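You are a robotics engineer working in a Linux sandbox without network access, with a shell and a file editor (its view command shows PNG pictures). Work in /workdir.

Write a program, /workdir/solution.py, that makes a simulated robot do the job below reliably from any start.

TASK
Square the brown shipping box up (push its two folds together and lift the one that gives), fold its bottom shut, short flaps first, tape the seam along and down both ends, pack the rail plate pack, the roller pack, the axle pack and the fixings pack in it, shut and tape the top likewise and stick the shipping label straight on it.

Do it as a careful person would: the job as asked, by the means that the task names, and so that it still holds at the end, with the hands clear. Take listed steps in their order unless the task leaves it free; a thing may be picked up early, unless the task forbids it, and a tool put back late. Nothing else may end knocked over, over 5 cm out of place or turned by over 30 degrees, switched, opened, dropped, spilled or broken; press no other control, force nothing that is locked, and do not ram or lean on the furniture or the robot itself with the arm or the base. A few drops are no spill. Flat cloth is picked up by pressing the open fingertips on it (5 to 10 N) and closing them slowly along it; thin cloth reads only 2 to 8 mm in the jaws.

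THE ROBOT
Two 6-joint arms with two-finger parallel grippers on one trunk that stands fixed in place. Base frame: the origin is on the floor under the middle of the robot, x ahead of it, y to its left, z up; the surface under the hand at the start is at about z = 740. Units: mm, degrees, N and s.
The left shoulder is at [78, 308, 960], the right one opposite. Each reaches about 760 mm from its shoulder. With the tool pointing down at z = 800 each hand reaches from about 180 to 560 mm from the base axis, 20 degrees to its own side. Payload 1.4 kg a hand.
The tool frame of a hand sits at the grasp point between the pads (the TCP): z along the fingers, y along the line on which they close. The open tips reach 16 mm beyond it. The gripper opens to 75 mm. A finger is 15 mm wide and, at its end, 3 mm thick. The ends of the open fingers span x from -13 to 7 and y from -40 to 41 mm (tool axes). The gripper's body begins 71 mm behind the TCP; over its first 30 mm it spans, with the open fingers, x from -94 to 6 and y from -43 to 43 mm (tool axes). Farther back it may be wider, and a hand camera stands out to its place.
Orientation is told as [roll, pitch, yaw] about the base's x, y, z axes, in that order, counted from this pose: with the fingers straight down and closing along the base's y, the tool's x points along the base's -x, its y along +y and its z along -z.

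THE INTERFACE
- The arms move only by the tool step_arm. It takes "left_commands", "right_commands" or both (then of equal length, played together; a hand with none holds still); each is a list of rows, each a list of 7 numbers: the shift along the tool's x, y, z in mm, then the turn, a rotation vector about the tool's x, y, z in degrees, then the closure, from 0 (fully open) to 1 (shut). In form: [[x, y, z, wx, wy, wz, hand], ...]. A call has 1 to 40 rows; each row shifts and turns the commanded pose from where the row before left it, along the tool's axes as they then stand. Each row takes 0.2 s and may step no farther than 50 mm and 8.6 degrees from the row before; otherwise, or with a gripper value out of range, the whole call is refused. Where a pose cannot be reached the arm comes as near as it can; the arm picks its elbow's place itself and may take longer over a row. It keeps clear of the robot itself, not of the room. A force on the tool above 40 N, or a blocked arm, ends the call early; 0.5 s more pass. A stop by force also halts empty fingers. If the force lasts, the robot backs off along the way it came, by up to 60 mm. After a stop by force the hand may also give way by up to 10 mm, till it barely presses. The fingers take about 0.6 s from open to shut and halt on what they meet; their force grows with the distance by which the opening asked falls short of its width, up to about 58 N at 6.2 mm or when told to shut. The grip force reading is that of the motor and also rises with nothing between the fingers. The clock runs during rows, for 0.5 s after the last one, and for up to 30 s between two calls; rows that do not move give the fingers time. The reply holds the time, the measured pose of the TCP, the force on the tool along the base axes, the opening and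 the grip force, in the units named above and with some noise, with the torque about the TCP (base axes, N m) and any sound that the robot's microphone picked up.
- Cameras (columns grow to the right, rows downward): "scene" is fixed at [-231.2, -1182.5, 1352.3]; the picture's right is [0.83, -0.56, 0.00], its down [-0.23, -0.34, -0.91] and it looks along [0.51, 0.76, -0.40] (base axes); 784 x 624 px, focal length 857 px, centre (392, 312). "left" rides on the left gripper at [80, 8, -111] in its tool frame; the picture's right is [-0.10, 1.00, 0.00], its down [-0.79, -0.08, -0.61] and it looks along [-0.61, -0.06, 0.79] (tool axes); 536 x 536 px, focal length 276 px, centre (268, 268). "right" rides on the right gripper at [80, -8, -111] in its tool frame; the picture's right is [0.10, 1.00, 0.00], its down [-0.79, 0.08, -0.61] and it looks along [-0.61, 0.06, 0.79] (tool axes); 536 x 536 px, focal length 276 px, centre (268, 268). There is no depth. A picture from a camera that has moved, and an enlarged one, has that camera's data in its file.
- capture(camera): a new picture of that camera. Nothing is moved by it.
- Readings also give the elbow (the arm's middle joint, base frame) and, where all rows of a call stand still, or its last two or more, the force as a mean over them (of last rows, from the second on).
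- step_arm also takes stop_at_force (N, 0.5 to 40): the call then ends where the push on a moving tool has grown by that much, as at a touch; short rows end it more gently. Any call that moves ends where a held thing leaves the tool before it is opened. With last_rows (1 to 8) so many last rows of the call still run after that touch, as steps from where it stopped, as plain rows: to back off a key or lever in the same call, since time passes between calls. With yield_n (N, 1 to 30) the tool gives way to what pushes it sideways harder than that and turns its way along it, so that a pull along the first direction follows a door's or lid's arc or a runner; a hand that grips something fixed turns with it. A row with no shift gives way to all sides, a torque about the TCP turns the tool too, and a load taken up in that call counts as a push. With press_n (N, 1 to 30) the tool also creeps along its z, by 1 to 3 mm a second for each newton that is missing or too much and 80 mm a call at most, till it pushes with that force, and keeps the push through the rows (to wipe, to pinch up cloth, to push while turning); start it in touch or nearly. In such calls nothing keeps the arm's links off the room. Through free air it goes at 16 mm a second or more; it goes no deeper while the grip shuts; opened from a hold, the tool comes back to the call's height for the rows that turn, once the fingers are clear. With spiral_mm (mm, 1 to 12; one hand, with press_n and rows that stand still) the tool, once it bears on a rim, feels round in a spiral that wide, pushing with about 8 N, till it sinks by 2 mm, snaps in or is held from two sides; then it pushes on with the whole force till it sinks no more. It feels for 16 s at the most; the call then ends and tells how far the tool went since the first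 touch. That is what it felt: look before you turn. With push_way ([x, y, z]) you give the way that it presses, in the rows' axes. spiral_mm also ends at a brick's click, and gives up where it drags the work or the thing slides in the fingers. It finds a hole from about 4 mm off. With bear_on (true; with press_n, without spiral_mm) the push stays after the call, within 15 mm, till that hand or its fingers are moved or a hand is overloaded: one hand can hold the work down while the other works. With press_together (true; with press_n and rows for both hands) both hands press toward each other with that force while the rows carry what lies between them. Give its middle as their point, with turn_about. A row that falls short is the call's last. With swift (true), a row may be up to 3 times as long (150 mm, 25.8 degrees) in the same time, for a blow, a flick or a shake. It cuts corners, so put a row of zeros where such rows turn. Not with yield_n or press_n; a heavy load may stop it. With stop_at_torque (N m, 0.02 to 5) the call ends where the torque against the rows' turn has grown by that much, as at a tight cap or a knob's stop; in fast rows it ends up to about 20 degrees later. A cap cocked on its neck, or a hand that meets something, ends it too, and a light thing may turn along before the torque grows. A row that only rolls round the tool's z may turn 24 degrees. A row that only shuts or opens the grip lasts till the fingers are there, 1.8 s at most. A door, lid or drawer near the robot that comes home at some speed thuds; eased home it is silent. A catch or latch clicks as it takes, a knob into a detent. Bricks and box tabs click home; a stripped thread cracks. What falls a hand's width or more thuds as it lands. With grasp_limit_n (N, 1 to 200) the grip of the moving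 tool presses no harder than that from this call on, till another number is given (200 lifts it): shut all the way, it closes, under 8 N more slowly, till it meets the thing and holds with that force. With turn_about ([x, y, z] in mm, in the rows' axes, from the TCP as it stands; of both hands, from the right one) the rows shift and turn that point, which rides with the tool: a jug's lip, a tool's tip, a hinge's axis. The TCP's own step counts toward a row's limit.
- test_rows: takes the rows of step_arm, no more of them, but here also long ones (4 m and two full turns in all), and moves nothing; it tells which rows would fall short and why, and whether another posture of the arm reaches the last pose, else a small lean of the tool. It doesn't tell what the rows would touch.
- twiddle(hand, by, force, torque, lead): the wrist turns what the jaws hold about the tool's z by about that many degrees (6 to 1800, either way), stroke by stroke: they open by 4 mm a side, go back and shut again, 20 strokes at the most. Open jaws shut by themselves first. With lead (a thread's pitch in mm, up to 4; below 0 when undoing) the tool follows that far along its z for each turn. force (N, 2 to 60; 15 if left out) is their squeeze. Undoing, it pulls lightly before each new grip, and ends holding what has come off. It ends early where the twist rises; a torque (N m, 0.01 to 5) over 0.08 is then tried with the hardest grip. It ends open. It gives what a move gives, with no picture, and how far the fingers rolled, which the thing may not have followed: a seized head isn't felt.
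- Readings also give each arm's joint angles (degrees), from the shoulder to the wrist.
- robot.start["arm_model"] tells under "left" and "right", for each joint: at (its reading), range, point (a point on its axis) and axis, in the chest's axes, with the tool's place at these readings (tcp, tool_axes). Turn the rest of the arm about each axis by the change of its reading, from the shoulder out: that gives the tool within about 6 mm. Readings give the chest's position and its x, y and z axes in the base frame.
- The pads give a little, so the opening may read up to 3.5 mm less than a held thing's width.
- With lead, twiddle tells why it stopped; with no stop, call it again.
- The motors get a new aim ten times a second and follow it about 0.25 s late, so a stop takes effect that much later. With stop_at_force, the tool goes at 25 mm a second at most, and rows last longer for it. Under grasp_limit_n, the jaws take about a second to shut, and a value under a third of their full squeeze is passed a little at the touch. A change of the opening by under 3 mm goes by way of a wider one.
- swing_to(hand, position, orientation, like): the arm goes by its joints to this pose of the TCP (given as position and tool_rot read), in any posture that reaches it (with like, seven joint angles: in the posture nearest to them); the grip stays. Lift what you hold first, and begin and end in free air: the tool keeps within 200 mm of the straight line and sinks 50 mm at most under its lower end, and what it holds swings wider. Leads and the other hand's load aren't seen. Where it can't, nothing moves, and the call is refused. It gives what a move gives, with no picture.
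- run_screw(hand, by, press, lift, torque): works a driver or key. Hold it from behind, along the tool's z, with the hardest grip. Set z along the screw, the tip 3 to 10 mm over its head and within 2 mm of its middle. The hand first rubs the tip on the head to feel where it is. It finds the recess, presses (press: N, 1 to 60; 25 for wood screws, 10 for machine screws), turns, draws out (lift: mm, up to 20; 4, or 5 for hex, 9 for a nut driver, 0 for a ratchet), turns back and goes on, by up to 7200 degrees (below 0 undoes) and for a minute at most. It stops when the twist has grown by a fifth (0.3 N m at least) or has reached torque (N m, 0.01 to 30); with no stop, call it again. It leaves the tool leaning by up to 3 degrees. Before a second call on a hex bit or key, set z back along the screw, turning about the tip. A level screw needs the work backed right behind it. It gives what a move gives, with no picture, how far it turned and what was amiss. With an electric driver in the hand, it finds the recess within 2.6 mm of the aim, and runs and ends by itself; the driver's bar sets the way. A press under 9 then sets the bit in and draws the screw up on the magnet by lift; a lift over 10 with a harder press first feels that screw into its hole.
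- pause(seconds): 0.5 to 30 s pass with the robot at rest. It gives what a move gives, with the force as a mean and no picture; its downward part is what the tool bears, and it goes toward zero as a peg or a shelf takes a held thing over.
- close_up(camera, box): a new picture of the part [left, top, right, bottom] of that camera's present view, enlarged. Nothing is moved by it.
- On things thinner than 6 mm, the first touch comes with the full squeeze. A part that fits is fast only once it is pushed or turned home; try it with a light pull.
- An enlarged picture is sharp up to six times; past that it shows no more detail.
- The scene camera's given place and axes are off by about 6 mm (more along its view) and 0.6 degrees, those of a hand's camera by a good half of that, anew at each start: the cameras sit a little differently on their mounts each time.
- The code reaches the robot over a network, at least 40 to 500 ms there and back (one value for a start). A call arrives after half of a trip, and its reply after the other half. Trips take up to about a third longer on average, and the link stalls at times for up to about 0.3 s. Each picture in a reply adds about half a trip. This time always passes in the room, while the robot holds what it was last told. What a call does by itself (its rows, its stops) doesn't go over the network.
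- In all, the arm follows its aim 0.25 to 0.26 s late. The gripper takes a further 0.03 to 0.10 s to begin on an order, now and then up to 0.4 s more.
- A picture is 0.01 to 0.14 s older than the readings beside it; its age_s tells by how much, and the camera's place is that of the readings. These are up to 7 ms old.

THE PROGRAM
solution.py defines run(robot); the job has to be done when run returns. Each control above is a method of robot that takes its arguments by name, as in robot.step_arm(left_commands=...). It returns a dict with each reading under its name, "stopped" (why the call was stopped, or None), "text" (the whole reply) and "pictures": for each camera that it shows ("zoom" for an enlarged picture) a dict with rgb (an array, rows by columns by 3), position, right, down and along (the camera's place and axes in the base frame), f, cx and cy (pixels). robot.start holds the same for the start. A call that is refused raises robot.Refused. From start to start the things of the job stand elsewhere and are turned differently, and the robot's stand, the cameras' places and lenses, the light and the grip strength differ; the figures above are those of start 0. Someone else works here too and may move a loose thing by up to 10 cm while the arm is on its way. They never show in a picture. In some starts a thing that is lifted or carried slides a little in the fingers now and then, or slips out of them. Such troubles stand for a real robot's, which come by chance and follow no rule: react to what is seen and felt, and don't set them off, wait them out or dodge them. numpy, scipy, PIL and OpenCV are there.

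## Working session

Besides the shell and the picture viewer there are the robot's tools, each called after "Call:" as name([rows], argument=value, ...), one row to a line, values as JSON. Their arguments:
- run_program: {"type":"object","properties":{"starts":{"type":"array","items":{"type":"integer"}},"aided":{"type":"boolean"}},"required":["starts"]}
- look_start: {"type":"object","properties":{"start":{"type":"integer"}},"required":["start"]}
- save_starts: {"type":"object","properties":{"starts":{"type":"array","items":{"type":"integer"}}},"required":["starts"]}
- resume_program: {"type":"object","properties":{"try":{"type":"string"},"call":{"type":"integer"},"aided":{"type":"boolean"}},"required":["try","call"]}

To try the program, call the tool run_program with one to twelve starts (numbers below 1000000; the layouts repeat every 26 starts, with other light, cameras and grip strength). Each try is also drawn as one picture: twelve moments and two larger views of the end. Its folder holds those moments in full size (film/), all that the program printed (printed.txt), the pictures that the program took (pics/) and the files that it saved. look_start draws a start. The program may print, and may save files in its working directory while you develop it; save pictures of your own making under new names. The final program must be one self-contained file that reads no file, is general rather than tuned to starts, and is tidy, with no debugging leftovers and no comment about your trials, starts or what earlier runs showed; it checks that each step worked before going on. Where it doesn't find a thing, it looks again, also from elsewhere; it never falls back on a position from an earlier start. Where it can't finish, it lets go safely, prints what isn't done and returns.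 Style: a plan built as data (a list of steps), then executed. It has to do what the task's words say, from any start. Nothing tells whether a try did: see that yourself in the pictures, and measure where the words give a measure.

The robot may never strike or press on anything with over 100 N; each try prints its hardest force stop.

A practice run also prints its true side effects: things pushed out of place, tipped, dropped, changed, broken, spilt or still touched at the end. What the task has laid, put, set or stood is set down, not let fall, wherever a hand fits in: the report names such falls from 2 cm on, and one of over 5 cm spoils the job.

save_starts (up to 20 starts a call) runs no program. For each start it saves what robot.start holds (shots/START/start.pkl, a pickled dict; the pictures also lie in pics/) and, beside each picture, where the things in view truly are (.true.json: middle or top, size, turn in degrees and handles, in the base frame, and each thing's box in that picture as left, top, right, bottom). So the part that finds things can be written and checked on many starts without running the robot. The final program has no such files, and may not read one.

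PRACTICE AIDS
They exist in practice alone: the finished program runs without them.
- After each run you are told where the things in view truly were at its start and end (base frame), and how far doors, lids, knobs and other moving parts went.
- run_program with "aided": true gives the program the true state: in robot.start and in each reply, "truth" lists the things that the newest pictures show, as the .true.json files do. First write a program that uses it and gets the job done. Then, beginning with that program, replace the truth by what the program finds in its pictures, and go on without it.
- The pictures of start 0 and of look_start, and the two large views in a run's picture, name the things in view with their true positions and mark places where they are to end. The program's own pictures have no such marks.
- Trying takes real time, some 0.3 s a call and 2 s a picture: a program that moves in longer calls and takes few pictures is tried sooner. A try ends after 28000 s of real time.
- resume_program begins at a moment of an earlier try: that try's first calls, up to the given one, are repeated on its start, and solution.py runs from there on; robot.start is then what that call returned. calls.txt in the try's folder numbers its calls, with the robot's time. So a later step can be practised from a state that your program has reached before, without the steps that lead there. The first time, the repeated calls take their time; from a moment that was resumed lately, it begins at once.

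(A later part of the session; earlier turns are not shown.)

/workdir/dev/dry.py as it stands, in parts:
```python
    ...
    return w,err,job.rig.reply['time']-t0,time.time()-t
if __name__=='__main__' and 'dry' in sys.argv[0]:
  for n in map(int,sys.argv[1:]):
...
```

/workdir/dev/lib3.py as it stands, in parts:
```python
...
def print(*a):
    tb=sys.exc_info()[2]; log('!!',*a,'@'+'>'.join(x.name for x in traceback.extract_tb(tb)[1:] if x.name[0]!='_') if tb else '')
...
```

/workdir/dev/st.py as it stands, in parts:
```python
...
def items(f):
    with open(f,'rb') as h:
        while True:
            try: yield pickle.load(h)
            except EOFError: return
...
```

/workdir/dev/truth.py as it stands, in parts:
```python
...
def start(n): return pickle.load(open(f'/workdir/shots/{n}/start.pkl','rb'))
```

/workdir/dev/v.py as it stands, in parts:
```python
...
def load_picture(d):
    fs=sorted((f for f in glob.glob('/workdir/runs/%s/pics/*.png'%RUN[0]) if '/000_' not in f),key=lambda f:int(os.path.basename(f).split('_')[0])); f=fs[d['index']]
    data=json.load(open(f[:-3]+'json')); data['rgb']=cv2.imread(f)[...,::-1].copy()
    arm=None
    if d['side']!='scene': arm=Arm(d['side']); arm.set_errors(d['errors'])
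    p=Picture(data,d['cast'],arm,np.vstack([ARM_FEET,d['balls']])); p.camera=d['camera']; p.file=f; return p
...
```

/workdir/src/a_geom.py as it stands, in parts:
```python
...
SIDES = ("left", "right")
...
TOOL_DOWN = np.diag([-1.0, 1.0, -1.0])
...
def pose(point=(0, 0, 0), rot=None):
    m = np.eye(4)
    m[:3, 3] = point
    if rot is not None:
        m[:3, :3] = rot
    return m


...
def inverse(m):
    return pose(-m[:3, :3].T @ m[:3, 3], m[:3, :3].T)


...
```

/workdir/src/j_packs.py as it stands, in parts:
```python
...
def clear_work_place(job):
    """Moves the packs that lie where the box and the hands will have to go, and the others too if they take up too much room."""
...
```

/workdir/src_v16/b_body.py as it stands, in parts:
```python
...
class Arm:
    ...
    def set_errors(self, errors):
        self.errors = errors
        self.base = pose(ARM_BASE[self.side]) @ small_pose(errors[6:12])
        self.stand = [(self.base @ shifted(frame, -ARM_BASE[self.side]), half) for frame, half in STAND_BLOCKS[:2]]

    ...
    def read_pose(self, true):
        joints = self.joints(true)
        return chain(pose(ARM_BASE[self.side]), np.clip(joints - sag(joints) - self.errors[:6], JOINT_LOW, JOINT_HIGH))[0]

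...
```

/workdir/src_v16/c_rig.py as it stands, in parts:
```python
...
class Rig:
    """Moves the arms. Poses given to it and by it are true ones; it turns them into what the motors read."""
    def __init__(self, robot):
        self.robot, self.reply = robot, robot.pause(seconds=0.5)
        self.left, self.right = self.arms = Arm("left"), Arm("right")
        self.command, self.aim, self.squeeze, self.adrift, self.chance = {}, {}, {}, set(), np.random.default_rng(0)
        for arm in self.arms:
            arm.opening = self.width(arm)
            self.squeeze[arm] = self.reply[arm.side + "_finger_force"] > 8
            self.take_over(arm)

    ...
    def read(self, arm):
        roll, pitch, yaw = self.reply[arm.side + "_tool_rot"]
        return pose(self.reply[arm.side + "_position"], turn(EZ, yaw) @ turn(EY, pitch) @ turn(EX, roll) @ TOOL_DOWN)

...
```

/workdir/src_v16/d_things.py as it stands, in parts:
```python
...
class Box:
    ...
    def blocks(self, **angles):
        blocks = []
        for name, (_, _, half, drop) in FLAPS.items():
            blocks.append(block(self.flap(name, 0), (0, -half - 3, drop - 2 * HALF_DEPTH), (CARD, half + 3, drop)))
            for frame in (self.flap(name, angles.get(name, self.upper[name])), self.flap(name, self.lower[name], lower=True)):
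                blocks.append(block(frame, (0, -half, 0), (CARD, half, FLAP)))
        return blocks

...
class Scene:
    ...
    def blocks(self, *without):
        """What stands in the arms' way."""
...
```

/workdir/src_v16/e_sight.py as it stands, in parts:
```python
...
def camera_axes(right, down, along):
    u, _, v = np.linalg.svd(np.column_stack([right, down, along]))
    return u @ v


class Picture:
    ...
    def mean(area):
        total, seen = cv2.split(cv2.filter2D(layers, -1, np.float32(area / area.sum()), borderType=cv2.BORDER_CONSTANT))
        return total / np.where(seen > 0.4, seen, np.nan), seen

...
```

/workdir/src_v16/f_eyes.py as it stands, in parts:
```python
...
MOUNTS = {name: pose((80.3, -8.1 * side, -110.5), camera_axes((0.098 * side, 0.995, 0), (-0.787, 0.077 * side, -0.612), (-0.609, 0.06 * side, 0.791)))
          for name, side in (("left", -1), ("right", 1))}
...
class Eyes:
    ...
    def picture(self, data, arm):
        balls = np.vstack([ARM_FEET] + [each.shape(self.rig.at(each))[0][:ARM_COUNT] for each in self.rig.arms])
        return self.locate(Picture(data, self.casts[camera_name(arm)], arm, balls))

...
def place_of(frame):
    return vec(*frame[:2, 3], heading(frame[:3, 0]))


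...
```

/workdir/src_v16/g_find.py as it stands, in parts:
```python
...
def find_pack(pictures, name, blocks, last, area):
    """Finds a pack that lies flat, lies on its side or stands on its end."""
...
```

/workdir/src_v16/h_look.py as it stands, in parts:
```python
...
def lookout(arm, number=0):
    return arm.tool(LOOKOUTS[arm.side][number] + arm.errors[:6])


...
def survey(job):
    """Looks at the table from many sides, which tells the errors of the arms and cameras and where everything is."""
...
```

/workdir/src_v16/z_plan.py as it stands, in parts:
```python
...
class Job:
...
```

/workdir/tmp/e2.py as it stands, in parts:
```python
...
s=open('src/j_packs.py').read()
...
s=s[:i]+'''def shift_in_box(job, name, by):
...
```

```bash
cd /workdir; sed -n 44,86p src/g_find.py; sed -n 16,50p src/h_look.py; sed -n 102,135p src/h_look.py
```

```text
def find_flat(pictures, blocks, last):
    return fit_on_table(pictures, "card", flat_shape((0, 0, 0)) - TABLE * EZ, (last, spot_flat(pictures)), blocks, least=0.65)


def find_pack(pictures, name, blocks, last, area):
    """Finds a pack that lies flat, lies on its side or stands on its end."""

    def guesses():
        yield last
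        for attitude in (np.eye(3), turn(EX, 90), turn(EY, 90)):
            half = np.abs(attitude @ PACKS[name]) / 2
            view = np.fmin(*(top_view(pictures, lambda picture: picture.filled(name), share * half[2], blocks) for share in (0.3, 1.7)))
            frame = match(view, [(*-half[:2], *half[:2])], [(*-half[:2] - 20, *half[:2] + 20)], range(0, 180, 10), area)
            yield from (frame @ pose(half[2] * EZ, turn(EZ, yaw) @ attitude) for yaw in (0, 35, -35, 70, -70))

    return fit_on_table(pictures, name, [CUBE * PACKS[name] / 2], guesses(), blocks, (20, 12, 6, 4, 3))


def colour_share(pictures, colour, points, blocks):
    """The share of some points that have a colour where the pictures show them."""
    seen = [sample(picture.mask(colour), picture.project(points)[0])[picture.sees(points, blocks)] for picture in pictures]
    return np.concatenate([[0], *seen]).mean()


def find_gun(pictures, blocks, last, area):
    """Finds the gun by its red hub and handle or, as it may have fallen any way up, by its handle and by where its roll is."""
    red, reaches = top_view(pictures, lambda picture: picture.mask("gun"), 48, blocks), (20, 12, 6, 4, 3)
    lasts = [] if last is None else [last]
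    frame = match(red, [(49, -2, 103, 52), (-110, -12, 18, 12)], [(20, -30, 132, 78), (-130, -40, 30, 40)], range(-180, 180, 8), area)
    gun = fit_on_table(pictures, "gun", GUN_RED, filter(face_up, [*lasts, frame @ pose((180, -36, GUN_HEIGHT))]), blocks, reaches, 0.65)
    if gun is not None and colour_share(pictures, "gun", apply(gun, HUB + 25 * RING), blocks) > 0.3:
        return gun

    def merit(gun):
        return np.prod([fit(pictures, colour, lambda shift: [apply(gun, solid) + shift], np.zeros(3), (3, 3, 3), (6, 3), blocks)[1]
                        for colour, solid in (("gun", GUN_RED[1]), ("tape", GUN_ROLL))])

    frame = match(red, [(-55, -9, 0, 9), (0, -9, 55, 9)], [(-75, -40, 75, 40)], range(0, 180, 6), area)
    guesses = lasts + [frame @ pose(rot=turn(EZ, yaw)) @ rest for rest in (GUN_UPSIDE_DOWN, GUN_ON_ROLL, GUN_ON_ROLLER) for yaw in (0, 180)]
    guns = [gun for gun in (fit_on_table(pictures, "gun", GUN_RED[1:], [guess], blocks, (32, *reaches)) for guess in guesses) if gun is not None]
    guns += [gun @ GUN_OVER for gun in guns if abs(gun[2, 2]) > 0.9]
    return max([(0.22, None)] + [(merit(gun) / (1 + face_up(gun)), gun) for gun in guns], key=lambda pair: pair[0])[1]

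def lookout(arm, number=0):
    return arm.tool(LOOKOUTS[arm.side][number] + arm.errors[:6])


def obstacles(job, arm):
    return UNSEEN if job.scene.feeder is None else job.scene.blocks(arm.load.name)


def make_way(job, arm):
    """Takes the other arm out of this one's way."""
    other = job.rig.other(arm)
    if strayed(job.rig.aim[other], lookout(other), 20, 5):
        job.rig.travel(other, lookout(other), job.scene.blocks())


def views(job, first, roam=True):
    """Some pictures, then ever more new ones: from where the cameras are and, if the hands may roam, from the lookouts."""
    yield first
    yield [job.eyes.shoot(arm) for arm in (None, *job.rig.arms)]
    pictures = []
    for number in range(len(LOOKOUTS["left"]) * roam):
        for arm in job.rig.arms:
            job.rig.travel(arm, lookout(arm, number), obstacles(job, arm), 0 if number and not job.rig.squeeze[arm] else None)
        pictures += [job.eyes.shoot(arm) for arm in (None, *job.rig.arms)]
        yield pictures


def seek(job, name, first, finder, roam=True):
    for pictures in views(job, first, roam):
        found = finder(pictures)
        if found is not None:
            return found
    raise Trouble("the %s is not to be seen" % name)

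def survey(job):
    """Looks at the table from many sides, which tells the errors of the arms and cameras and where everything is."""
    rig, eyes, scene = job.rig, job.eyes, job.scene
    for arm in rig.arms:
        rig.travel(arm, lookout(arm), UNSEEN, 0)
    pictures = [eyes.shoot()]
    for arm in rig.arms:
        for joints in SURVEY[arm.side] + LOOKOUTS[arm.side][:1]:
            rig.travel(arm, arm.tool(vec(*joints)), UNSEEN)
            pictures.append(eyes.shoot(arm))
    pictures.append(eyes.shoot())
    flat = calibrate(eyes, pictures)
    if flat is None:
        raise Trouble("the flat box is not to be seen")
    table = top_view(pictures, bare_table, 0)
    scene.box, scene.board, (scene.front_edge, scene.left_edge) = tube(flat, 0), find_board(table, flat), find_table_edges(table)
    scene.feeder = seek(job, "label", pictures[1:-1], lambda pictures: find_feeder(pictures, None, scene.table))
    see_gun(job, pictures[1:-1])
    for name in PACKS:
        see_pack(job, name, pictures[1:-1])
    calibrate(eyes, pictures, scene.blocks("box", "table"))  # now it is known what hides parts of the box
    scene.gun_home = scene.gun
```

```bash
cd /workdir; sed -n 1,200p src/f_eyes.py; ls runs/087_start252/pics/*.png | xargs -n1 basename | tr '\n' ' '; cat runs/087_start252/pics/045_right.json | tr -d ' \n' | cut -c1-400; echo; ls runs/087_start267/pics/*.png | xargs -n1 basename | sed -n 19,36p | tr '\n' ' '; cat dev/off.py | head -8 | cut -c1-200
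```

```text
# ---------------------------------------------------------------- the cameras

ARM_ERRORS = (0.5, 0.5, 0.5, 3, 3, 3, 10, 5, 4, 0.4, 0.5, 0.01, 2.5, 2.5, 5, 0.35, 0.35, 0.25)  # their usual sizes
MOUNTS = {name: pose((80.3, -8.1 * side, -110.5), camera_axes((0.098 * side, 0.995, 0), (-0.787, 0.077 * side, -0.612), (-0.609, 0.06 * side, 0.791)))
          for name, side in (("left", -1), ("right", 1))}
CAMERA_ERRORS = (6, 6, 12, 0.6, 0.6, 0.6)
ARM_FEET = np.array([(*(base - down * EZ), 42) for base in ARM_BASE.values() for down in (45, 85)])
CARD_COLOUR = (160, 133, 97)


def camera_name(arm):
    return arm.side if arm else "scene"


def colour_cast(rgb):
    smooth = cv2.GaussianBlur(rgb.astype(np.float32), (0, 0), 1)
    grey = smooth.mean(axis=2)
    pale = (smooth.min(axis=2) > 0.68 * smooth.max(axis=2)) & (grey > 70) & (smooth.max(axis=2) < 250)
    return np.median(smooth[pale] / grey[pale][:, None], axis=0)


class Eyes:
    """Takes pictures and knows from where."""

    def __init__(self, rig):
        self.rig, self.first = rig, rig.robot.start["pictures"]
        self.casts = {name: colour_cast(data["rgb"]) for name, data in self.first.items()}
        self.errors = np.zeros(6)

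    def locate(self, picture):
        """Sets where a picture was truly taken from."""
        arm = picture.arm
        if arm is None:
            picture.camera = picture.given @ small_pose(self.errors)
        else:
            tool = arm.against_load(arm.true_pose(picture.given @ inverse(MOUNTS[arm.side])), -FLEX)
            picture.camera = tool @ MOUNTS[arm.side] @ small_pose(arm.errors[12:])
        return picture

    def picture(self, data, arm):
        balls = np.vstack([ARM_FEET] + [each.shape(self.rig.at(each))[0][:ARM_COUNT] for each in self.rig.arms])
        return self.locate(Picture(data, self.casts[camera_name(arm)], arm, balls))

    def shoot(self, arm=None, window=None):
        """A picture by an arm's camera or the fixed one, or of a window in its view."""
        robot, name = self.rig.robot, camera_name(arm)
        reply = robot.capture(camera=name) if window is None else robot.close_up(camera=name, box=[int(edge) for edge in window])
        return self.picture(next(iter(reply["pictures"].values())), arm)

    def look(self, points, margin=40.0, cameras=None):
        """Enlarged pictures by all the cameras that have some points in view."""
        pictures = []
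        for arm in cameras or (None, *self.rig.arms):
            view = self.picture(self.first[camera_name(arm)], arm)
            if arm:
                view.camera = self.rig.at(arm) @ MOUNTS[arm.side]
            pixels, depth = view.project(points)
            if view.sees(points).mean() > 0.2 and depth.min() > 25:
                low, high = np.maximum(pixels.min(axis=0), 0), np.minimum(pixels.max(axis=0), view.size)
                half = view.size / 2 * max(0.25, *((high - low + 2 * margin * view.focal / depth.mean()) / view.size))
                middle = np.clip((low + high) / 2, half, view.size - half)
                pictures.append(self.shoot(arm, (*(middle - half), *(middle + half)) if half[0] < 0.4 * view.size[0] else None))
        return pictures


def flat_shape(numbers):
    """The panels of the flat box's upper layer."""
    frame, out = flat_pose(*numbers[:2], TABLE, numbers[2]), HALF_DEPTH + FLAP
    panels = [(-120.7, 50, -48, 48), (50, 290, -48, 48), (-117, 47, -out, out), (53, 286.3, -out, out)]
    return apply(frame, [[(u, v, ramp(u, (-120, 50), (7, 13.5))) for u in panel[:2] for v in panel[2:]] for panel in panels])


def place_of(frame):
    return vec(*frame[:2, 3], heading(frame[:3, 0]))


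def spot_flat(pictures):
    view = top_view(pictures, lambda picture: picture.mask("card"), 11)
    return match(view, [(-120, -135, 290, 135)], [(-160, -175, 330, 175)], range(-150, -29, 4))


def calibrate(eyes, pictures, blocks=()):
    """Finds the errors of the arms and cameras, and the flat box, from many pictures of it."""

    def shape(numbers):
        for arm, errors in zip(eyes.rig.arms, (numbers[3:21], numbers[21:39])):
            arm.set_errors(errors)
        eyes.errors = numbers[39:]
        for picture in pictures:
            eyes.locate(picture)
        return flat_shape(numbers)

    guess = (*place_of(spot_flat(pictures)), *USUAL_ERRORS, *USUAL_ERRORS, *np.zeros(6))
    spread = (30, 30, 6, *ARM_ERRORS, *ARM_ERRORS, *CAMERA_ERRORS)
    numbers, borne, _ = fit(pictures, "card", shape, guess, spread, (70, 50, 35, 24, 14, 8, 5, 3, 3), blocks, lone=False, play=False)
    eyes.rig.aim = {arm: arm.true_pose(command) for arm, command in eyes.rig.command.items()}
    if borne < 0.7:
        return None
    flat = flat_pose(*numbers[:2], TABLE, numbers[2])
    card = apply(flat, [(u, v, 11) for u in range(-100, 280, 20) for v in range(-120, 121, 20)])
    for name in eyes.casts:
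        own = [picture for picture in pictures if camera_name(picture.arm) == name]
        colours = np.vstack([picture.colours(card) for picture in own])
        if len(colours) > 20:
            eyes.casts[name] *= np.median(colours, axis=0) / CARD_COLOUR
        for picture in own:
            picture.balance(eyes.casts[name])
    return flat


000_left.png 000_right.png 000_scene.png 005_scene.png 007_left.png 010_left.png 013_left.png 015_left.png 018_left.png 020_left.png 023_left.png 026_left.png 028_right.png 031_right.png 034_right.png 036_right.png 039_right.png 042_right.png 045_right.png 046_scene.png {"position":[217.7,-382.8,1163.8],"right":[0.3356,0.9408,-0.0472],"down":[0.4401,-0.1122,0.8909],"along":[0.8329,-0.3198,-0.4517],"f":276.5,"cx":268.0,"cy":268.0,"age_s":0.024}

045_right.png 046_scene.png 049_zoom.png 050_zoom.png 051_scene.png 052_left.png 053_right.png 058_scene.png 059_left.png 060_right.png 063_zoom.png 064_zoom.png 065_scene.png 066_left.png 067_right.png 072_scene.png 073_left.png 074_right.png exec(open('/workdir/dev/scan.py').read())
from montage import montage
def load_survey(path):
    D,TR,st=pickle.load(open(path,'rb'))
    robot=NS(start=st,pause=lambda **k:D[0]['before']); g=Rig(robot); eyes=Eyes(g); views=[]
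    for d in D:
        g.reply={**d['before'],**d['reply']}; A={'left':g.left,'right':g.right}.get(d['cam'])
        views.append(eyes.picture(d['data'],A))
```

```bash
cd /workdir; cat > dev/rep.py <<'EOF'
# replays the survey of a tidy run from its pictures: job=replay('087_start252'); pic(job,run,'049_zoom','left')
import glob,json,os,time,resource,pickle,sys
for f in sorted(glob.glob('/workdir/src/[a-z]_*.py')): exec(compile(open(f).read(),f,'exec'))
def data_of(run,n):
    f='/workdir/runs/%s/pics/%s.png'%(run,n); d=json.load(open(f[:-3]+'json')); d['rgb']=cv2.imread(f)[...,::-1].copy(); return d
def names(run): return sorted((os.path.basename(f)[:-4] for f in glob.glob('/workdir/runs/%s/pics/*.png'%run)),key=lambda n:int(n.split('_')[0]))
class Fake:
    class Refused(Exception): pass
    def __init__(s,run):
        s.run=run; s.q=names(run)[3:]; s.start={'pictures':{k:data_of(run,'000_'+k) for k in('scene','left','right')}}; s.r={}
        for k in SIDES: s.r.update({k+'_width':0,k+'_finger_force':0}); s.set_from(k,s.start['pictures'][k])
    def set(s,k,T): s.r[k+'_position']=list(T[:3,3]); s.r[k+'_tool_rot']=list(Rotation.from_matrix(T[:3,:3]@TOOL_DOWN).as_euler('xyz',degrees=True))
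    def set_from(s,k,d): s.set(k,pose(d['position'],camera_axes(d['right'],d['down'],d['along']))@inverse(MOUNTS[k]))
    def pause(s,seconds): return s.r
    def capture(s,camera):
        n=s.q.pop(0); assert n.endswith(camera),(n,camera); d=data_of(s.run,n)
        if camera!='scene': s.set_from(camera,d)
        return {'pictures':{camera:d}}
def _tr(g,arm,goal,blocks,opening=None):
    if opening is not None: arm.opening=opening
    g.aim[arm]=goal; g.command[arm]=arm.read_pose(goal); g.robot.set(arm.side,g.command[arm])
def replay(run):
    job=Job(Fake(run)); f='/workdir/tmp/%s.pkl'%run
    if os.path.exists(f):
        sc,job.eyes.casts,job.eyes.errors,e=pickle.load(open(f,'rb')); job.scene.__dict__.update(sc.__dict__)
        for A,x in zip(job.rig.arms,e): A.set_errors(x); _tr(job.rig,A,lookout(A),0,0)
        return job
    old=Rig.travel; Rig.travel=_tr; survey(job); Rig.travel=old
    pickle.dump((job.scene,job.eyes.casts,job.eyes.errors,[A.errors for A in job.rig.arms]),open(f,'wb')); return job
def pic(job,n,cam=None):
    d=data_of(job.rig.robot.run,n); cam=cam or n.split('_')[1]
    if cam=='zoom': cam='scene' if d['position'][1]<-900 or d['position'][0]<-100 or d['position'][0]>900 or d['position'][1]>900 else 'left' if d['position'][1]>-150 else 'right'
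    if cam!='scene': job.rig.robot.set_from(cam,d)
    return job.eyes.picture(d,{'left':job.rig.left,'right':job.rig.right}.get(cam))
def sheet(run,ns,out,size=400,cols=4):
    ims=[cv2.putText(cv2.resize(data_of(run,n)['rgb'][...,::-1].copy(),(size,size)),n,(5,18),0,.6,(0,0,255),2) for n in ns]
    ims+=[ims[0]*0]*(-len(ims)%cols); cv2.imwrite(out,np.vstack([np.hstack(ims[i:i+cols]) for i in range(0,len(ims),cols)]))
if __name__=='__main__' and len(sys.argv)>1:
    t=time.time(); job=replay(sys.argv[1]); print(sys.argv[1],'survey',round(time.time()-t),'s',resource.getrusage(0).ru_maxrss//1024,'MB',{k:place_of(v).round() for k,v in job.scene.packs.items()},flush=True)
    if len(sys.argv)>2:
        try: clear_work_place(job)
        except AttributeError as e: print(e,round(time.time()-t),resource.getrusage(0).ru_maxrss//1024)
EOF
export OMP_NUM_THREADS=1 OPENBLAS_NUM_THREADS=1; (timeout 100 python3 -X faulthandler dev/rep.py 087_start252 x > tmp/r252.txt 2>&1 & timeout 100 python3 dev/rep.py 087_start267 > tmp/r267.txt 2>&1; wait); tail -5 tmp/r252.txt tmp/r267.txt | cut -c1-400; (python3 dev/rep.py 087_start231 >/dev/null 2>&1 & python3 dev/rep.py 087_start210 >/dev/null 2>&1 &) ; python3 - <<'EOF'
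exec(open('/workdir/dev/rep.py').read())
sheet('087_start267',['049_zoom','050_zoom','051_scene','052_left','053_right','059_left'],'/workdir/tmp/m1.png',400,3)
EOF
```

```text
tail: option used in invalid context -- 5
```

View /workdir/tmp/m1.png

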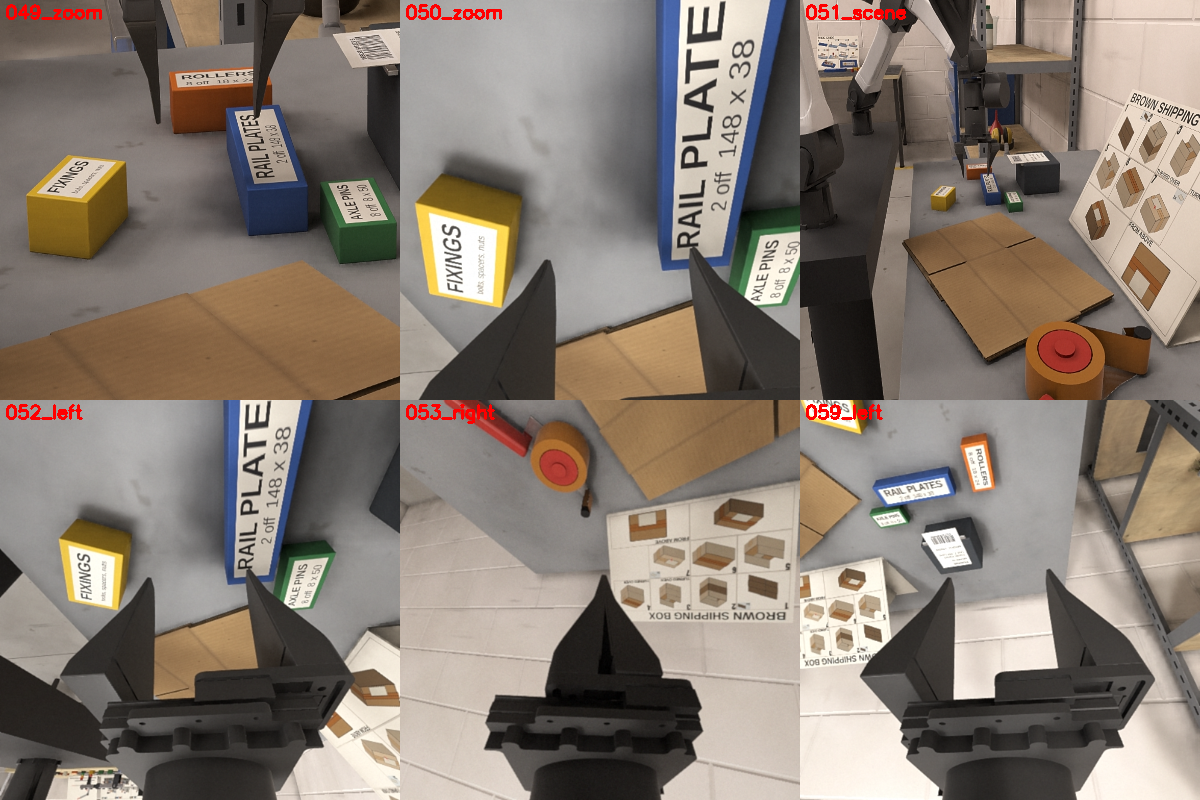

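```bash
cd /workdir; tail -n 5 tmp/r252.txt | cut -c1-400; tail -n 3 tmp/r267.txt | cut -c1-400; grep -n "^def top_view" -A48 src/e_sight.py | cut -d- -f2- ; grep -n "def filled" -A10 src/e_sight.py| cut -d- -f2-; grep -n "def mask" -A10 src/e_sight.py| cut -d- -f2-;  sed -n 4,10p src/e_sight.py
```

```text
087_start252 survey 37 s 391 MB {'rail plate': array([294.,  22.,  -0.]), 'roller': array([457., 221.,  56.]), 'axle': array([543., -71.,  56.]), 'fixings': array([317., 203., -31.])}
'Fake' object has no attribute 'step_arm' 41 391
087_start267 survey 38 s 405 MB {'rail plate': array([398.,  30.,  88.]), 'roller': array([435., 211.,  -3.]), 'axle': array([501., -23.,  89.]), 'fixings': array([306.,  24.,  64.])}
79:def top_view(pictures, layer, height, blocks=()):
    """The mean of what the pictures show on a level above the table, as a map; not a number where none shows anything."""
    points = np.dstack([MAP_X, MAP_Y, np.full(MAP_X.shape, TABLE + height)])
    sparse, total, count = points[1::3, 1::3], 0.0, 0.0
    for picture in pictures:
        seen = np.kron(picture.sees(sparse.reshape(-1, 3), blocks).reshape(sparse.shape[:2]), np.ones((3, 3)))
        rays = points - picture.camera[:3, 3]
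        weight = seen * np.maximum(-rays[..., 2], 0) ** 2 / np.sum(rays ** 2, axis=2)
        total, count = total + weight * sample(layer(picture), picture.project(points)[0]), count + weight
    return total / np.where(count > 0.01, count, np.nan)


def match(view, inside, outside, yaws, allowed=True):
    """The frame on the table where a map is highest within each of some rectangles and lowest in others round them."""
    half = int(np.max(np.abs(outside)) * 1.42 / MAP_STEP) + 1
    x, y = np.meshgrid(*[np.arange(-half, half + 1) * MAP_STEP] * 2)
    layers, best = np.dstack([np.nan_to_num(view), np.isfinite(view)]).astype(np.float32), (-1.0, np.eye(4))

    def mean(area):
        total, seen = cv2.split(cv2.filter2D(layers, -1, np.float32(area / area.sum()), borderType=cv2.BORDER_CONSTANT))
        return total / np.where(seen > 0.4, seen, np.nan), seen

    for yaw in yaws:
        u, v = x * cos(yaw) + y * sin(yaw), y * cos(yaw) - x * sin(yaw)
        within, around = (np.array([(u > a) & (v > b) & (u < c) & (v < d) for a, b, c, d in areas]) for areas in (inside, outside))
        high, seen = np.min([mean(area) for area in within], axis=0)
        contrast = np.nan_to_num(high - mean(around.any(axis=0) & ~within.any(axis=0))[0]) * (1 + seen) * allowed
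        at = np.unravel_index(np.argmax(contrast), contrast.shape)
        if contrast[at] > best[0]:
            best = contrast[at], flat_pose(MAP_X[at], MAP_Y[at], TABLE, yaw)
    return best[1]


class Outline:
    """Points along the outline of some convex solids in a picture, and the edges of a colour found near them."""

    def __init__(self, picture, colour, solids, reach, blocks, lone, play, shift):
        pixels, depth = picture.project(np.vstack(solids))
        self.picture, self.play = picture, play * (1 + depth.mean() / 350)
        cover, marks, first = np.zeros(picture.rgb.shape[:2], np.uint8), [], 0
        for solid in solids if depth.min() > 20 else []:
            ring = first + cv2.convexHull(np.float32(pixels[first:first + len(solid)]), returnPoints=False).ravel()
            cv2.fillConvexPoly(cover, np.int32(np.round(pixels[ring])), 1)
            for a, b in zip(ring, np.roll(ring, -1)):
                count = round(norm(solid[a - first] - solid[b - first]) / 8)
                marks += [(a, b, (k + 0.5) / count) for k in range(count)]
            first += len(solid)
        marks = np.reshape(marks, (-1, 3))
        self.ends, self.shares = marks[:, :2].astype(int), marks[:, 2:]
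66:    def filled(self, colour):
        """The patches of a colour with whatever they enclose."""
        mask = self.mask(colour).astype(np.uint8)
        for patch in cv2.findContours(mask, cv2.RETR_EXTERNAL, cv2.CHAIN_APPROX_SIMPLE)[0]:
            cv2.fillConvexPoly(mask, cv2.convexHull(patch), 1)
        return mask.astype(np.float32)


def sample(image, pixels):
    grid = np.clip(pixels, -9, 9999).astype(np.float32).reshape(len(pixels), -1, 2)
    return cv2.remap(image, grid, None, cv2.INTER_LINEAR, borderMode=cv2.BORDER_REPLICATE).reshape(pixels.shape[:-1] + image.shape[2:])
58:    def mask(self, colour):
        if colour not in self.masks:
            hue, stray, least, most, _ = COLOURS[colour]
            hues, saturation, value = cv2.split(self.hsv)
            fits = (np.abs(wrap(hues - hue)) < stray) & (saturation > least) & (saturation <= most)
            self.masks[colour] = (fits & (value > (70 if colour == "white" else 22))).astype(np.float32)
        return self.masks[colour]

    def filled(self, colour):
        """The patches of a colour with whatever they enclose."""
        mask = self.mask(colour).astype(np.uint8)
COLOURS = {"card": (34, 9, 0.25, 0.68, (1, 0, -1)), "rail plate": (222, 14, 0.33, 1, (-1, 0, 1)), "roller": (22, 6, 0.45, 1, (1, 0, -1)),
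           "axle": (134, 22, 0.24, 1, (-1.4, 2, -0.6)), "fixings": (47, 7, 0.45, 1, (0.5, 0.5, -1)), "gun": (2, 11, 0.4, 1, (1, -1, 0)),
           "tape": (31, 9, 0.52, 1, (1, 0, -1)), "white": (0, 999, -1, 0.22, (0, 0, 0.6))}
CUBE = np.array([(x, y, z) for x in (-1, 1) for y in (-1, 1) for z in (-1, 1)], float)
MAP_STEP = 4.0
MAP_X, MAP_Y = np.meshgrid(np.arange(120, 984, MAP_STEP), np.arange(-840, 600, MAP_STEP))
```

```bash
cd /workdir; free -m | head -2; cat /sys/fs/cgroup/memory.max /sys/fs/cgroup/memory.peak /sys/fs/cgroup/memory.events 2>/dev/null | tr '\n' ' '; dmesg 2>/dev/null | tail -n 3 | cut -c1-250; sed -n 12,57p src/e_sight.py; cat > tmp/t2.py <<'EOF'
exec(open('/workdir/dev/rep.py').read())
job=replay('087_start267'); sc=job.scene; name='rail plate'
_fit=fit
def fit(*a,**k):
    r=_fit(*a,**k); R.append((tuple(np.mean(a[2](r[0])[0],0)[:2].round()),round(r[1],2),round(max(r[2]),1))); return r
for ns in (['049_zoom','050_zoom'],['051_scene','052_left','053_right'],['058_scene','059_left','060_right']):
    R=[]; P=[pic(job,n) for n in ns]; r=find_pack(P,name,sc.blocks(name,'table','label'),sc.packs[name],sc.table)
    print(ns,None if r is None else place_of(r).round(),[(int(a[0]),int(a[1]),float(b),float(c)) for a,b,c in R[:4]])
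EOF
python3 tmp/t2.py
```

```text
               total        used        free      shared  buff/cache   available
Mem:            3984         928        2803          13         513        3056
def corners(blocks):
    return [apply(frame, CUBE * half) for frame, half in blocks]


def camera_axes(right, down, along):
    u, _, v = np.linalg.svd(np.column_stack([right, down, along]))
    return u @ v


class Picture:
    """A picture with true colours, the arm that took it, its camera's given and true pose, and the balls of the arms as they stood."""

    def __init__(self, data, cast, arm, balls):
        self.raw, self.arm, self.balls = data["rgb"], arm, balls
        self.given = self.camera = pose(data["position"], camera_axes(data["right"], data["down"], data["along"]))
        self.focal, self.centre, self.size = data["f"], vec(data["cx"], data["cy"]) - 0.5, vec(*self.raw.shape[1::-1])
        self.balance(cast)

    def balance(self, cast):
        self.rgb, self.masks = self.raw / np.float32(cast), {}
        self.hsv = cv2.cvtColor(cv2.GaussianBlur(self.rgb, (0, 0), 0.8), cv2.COLOR_RGB2HSV)

    def project(self, points):
        local = apply(inverse(self.camera), points)
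        return local[..., :2] / np.maximum(local[..., 2:], 1) * self.focal + self.centre, local[..., 2]

    def sees(self, points, blocks=()):
        """Which points lie in the picture and are hidden neither by the robot nor by blocks."""
        pixels, depth = self.project(points)
        seen = (depth > 20) & np.all((pixels > 3) & (pixels < self.size - 4), axis=1)
        eye = self.camera[:3, 3]
        rays, balls = points - eye, self.balls[np.linalg.norm(self.balls[:, :3] - eye, axis=1) > 65]
        centres, lengths = balls[:, :3] - eye, np.sum(rays ** 2, axis=1)[:, None]
        dots = rays @ centres.T
        shares = np.clip(dots / lengths, 0, 1)
        seen &= np.all(np.sum(centres ** 2, axis=1) - 2 * shares * dots + shares ** 2 * lengths > (balls[:, 3] + 7) ** 2, axis=1)
        for frame, half in [*blocks, *STAND_BLOCKS]:
            start, way = apply(inverse(frame), eye), rays @ frame[:3, :3] + 1e-9
            near, far = np.sort([(-half - start) / way, (half - start) / way], axis=0)
            seen &= np.maximum(near.max(axis=1), 0) > np.minimum(far.min(axis=1), 1)
        return seen

    def colours(self, points, blocks=()):
        """The colours at those of some points that it shows."""
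        return sample(self.rgb, self.project(points)[0])[self.sees(points, blocks)]

['049_zoom', '050_zoom'] [447.  70.  87.] [(408, 36, 0.3, 2.2), (447, 70, 0.99, 2.9)]
['051_scene', '052_left', '053_right'] [448.  80.  87.] [(409, 40, 0.31, 2.2), (448, 80, 0.91, 6.8)]
['058_scene', '059_left', '060_right'] [452.  71.  88.] [(412, 31, 0.27, 3.4), (452, 71, 0.95, 2.5)]
```

```bash
cd /workdir; sed -i "s/^_fit=fit/job.rig.left.opening=67; print(sc.front_edge,sc.left_edge,place_of(sc.feeder).round(),place_of(sc.board).round()); _fit=fit/; s/\['058_scene','059_left','060_right'\]/['063_zoom','064_zoom']/" tmp/t2.py; python3 tmp/t2.py; python3 - <<'EOF'
exec(open('/workdir/dev/rep.py').read())
N=names('087_start231'); print(N[-16:]); sheet('087_start231',[n for n in N[-9:] if 'left' not in n][-6:],'/workdir/tmp/m1.png',400,3)
print(' '.join(names('087_start210')[-100:-36]))
EOF
grep -n "def right_gun" -A30 src/n_tape.py | cut -d- -f2-; grep -n "missed the tape" -B16 -A4 src/n_tape.py | cut -d- -f2-; sed -n 4,9p src/g_find.py
```

```text
216.0 400.0 [572.  98.  -1.] [ 624. -348.    0.]
['049_zoom', '050_zoom'] [448.  80.  87.] [(408, 36, 0.26, 2.2), (448, 80, 0.98, 6.7)]
['051_scene', '052_left', '053_right'] None [(409, 41, 0.28, 1.8), (459, 181, 0.47, 14.0), (457, 185, 0.05, 13.5), (455, 184, 0.02, 13.8)]
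['063_zoom', '064_zoom'] None [(409, 38, 0.25, 2.3), (460, 194, 0.42, 14.2), (459, 198, 0.02, 14.1), (454, 197, 0.02, 13.6)]
['327_right', '335_scene', '336_left', '337_right', '339_right', '347_scene', '348_left', '349_right', '351_right', '359_scene', '360_left', '361_right', '363_right', '371_scene', '372_left', '373_right']
358_zoom 359_zoom 366_left 367_zoom 368_left 378_left 381_zoom 388_left 389_zoom 390_left 400_left 403_zoom 404_zoom 405_scene 406_left 407_right 411_scene 412_left 413_right 416_zoom 417_zoom 421_scene 422_left 423_right 426_zoom 427_zoom 434_left 445_scene 446_left 447_right 449_left 450_scene 451_left 452_right 455_scene 456_left 457_right 460_zoom 461_zoom 465_scene 466_left 467_right 470_zoom 471_zoom 478_left 489_scene 490_left 491_right 493_left 494_scene 495_left 496_right 499_scene 500_left 501_right 504_scene 505_left 506_right 509_scene 510_left 511_right 514_scene 515_left 516_right
126:def right_gun(job):
    """Lays a gun that has fallen back on its plate; there is a free lane for that, out from the arm's base."""
    scene = job.scene
    if face_up(scene.gun):
        return
    lane = first_with_room([flat_pose(*ARM_BASE["right"][:2], TABLE, yaw) for yaw in (-30, -36, -42)],
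                           lambda lane: room_for_gun(scene, lane @ flat_pose(585, 107, GUN_HEIGHT, 65) @ GUN_OVER))
    if scene.gun[2, 2] > -0.5:
        rest, tilt, edge = (GUN_ON_ROLL, 40, 25) if scene.gun[2, 1] < 0 else (GUN_ON_ROLLER, -48, -27)
        slide_gun(job, lane @ pose(420 * EX, turn(EX, tilt)) @ pose(edge * EY) @ rest)
    if scene.gun[2, 2] < -0.5:
        slide_gun(job, lane @ flat_pose(585, 107, GUN_HEIGHT, 65) @ GUN_OVER)
    if scene.gun[2, 2] < -0.5:
        turn_gun_over(job, lane)
    if scene.gun[2, 2] < 0.9:
        raise Trouble("the tape gun does not lie on its plate")


def room_to_take(job, gun):
    tool, blocks = gun @ WORKING_GRIP, job.scene.blocks("gun")
    return posture_room(job.rig.right, [(stage, blocks) for stage in (tool, tool @ pose(-70 * EZ), shifted(tool, 90 * EZ))], 70)


def take_gun(job):
    rig, scene, right = job.rig, job.scene, job.rig.right
    right_gun(job)
    if room_to_take(job, scene.gun) < 4:
        places = sorted(itertools.product(range(365, 486, 20), range(-595, -454, 20), (30, 40, 50, 60)), key=lambda place: norm(vec(*place) - (425, -535, 40)))
        slide_gun(job, first_with_room([flat_pose(x, y, TABLE + GUN_HEIGHT, yaw) @ pose(-WORKING_GRIP[:3, 3]) for x, y, yaw in places if x > scene.front_edge + 30],
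                                       lambda gun: room_for_gun(scene, gun), lambda gun: room_to_take(job, gun) - 6))
    grip_handle(job, WORKING_GRIP)

def expect_gun(job):
    scene, last = job.scene, job.scene.gun
    gun = fit_on_table([job.eyes.shoot(job.rig.right)], "gun", GUN_RED[not face_up(last):], [last], scene.blocks("gun", "table"))
    scene.gun = see_gun(job, roam=False) if gun is None else gun
    if strayed(last, scene.gun, 20, 8):
        raise Trouble("the tape gun is no longer where it was")


def grip_handle(job, grip, force=200):
    rig, scene, right = job.rig, job.scene, job.rig.right
    rig.travel(right, scene.gun @ grip @ pose(-70 * EZ), scene.blocks(), 70)
    expect_gun(job)
    tool = scene.gun @ grip
    rig.move({right: rig.settle(right, tool @ pose(-45 * EZ)) @ tool}, rest=1)
    if not 14 < rig.grip(right, force) < 38:
39:        raise Trouble("the fingers have missed the tape gun's handle")


def release_handle(job, tool):
    job.rig.jaws(job.rig.right, 70)
GUN_RED = [HUB + 36.2 * RING, vec(-226, 36, 0) + CUBE * (64, 9.5, 15.5)]  # its hub and its handle
GUN_ROLL = np.vstack([HUB * (1, 1, side) + 53 * RING for side in (1, -1)])
# How it may lie after a fall, from the point of the table under its handle's middle.
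GUN_UPSIDE_DOWN = pose((226, -36, GUN_HEIGHT - 2)) @ GUN_OVER
GUN_ON_ROLL = pose(33 * EZ, turn(EY, -21.5) @ turn(EX, -90)) @ pose((226, -36, 0))
GUN_ON_ROLLER = pose(18 * EZ, turn(EY, -7.5) @ turn(EX, 90)) @ pose((226, -36, 0))
```

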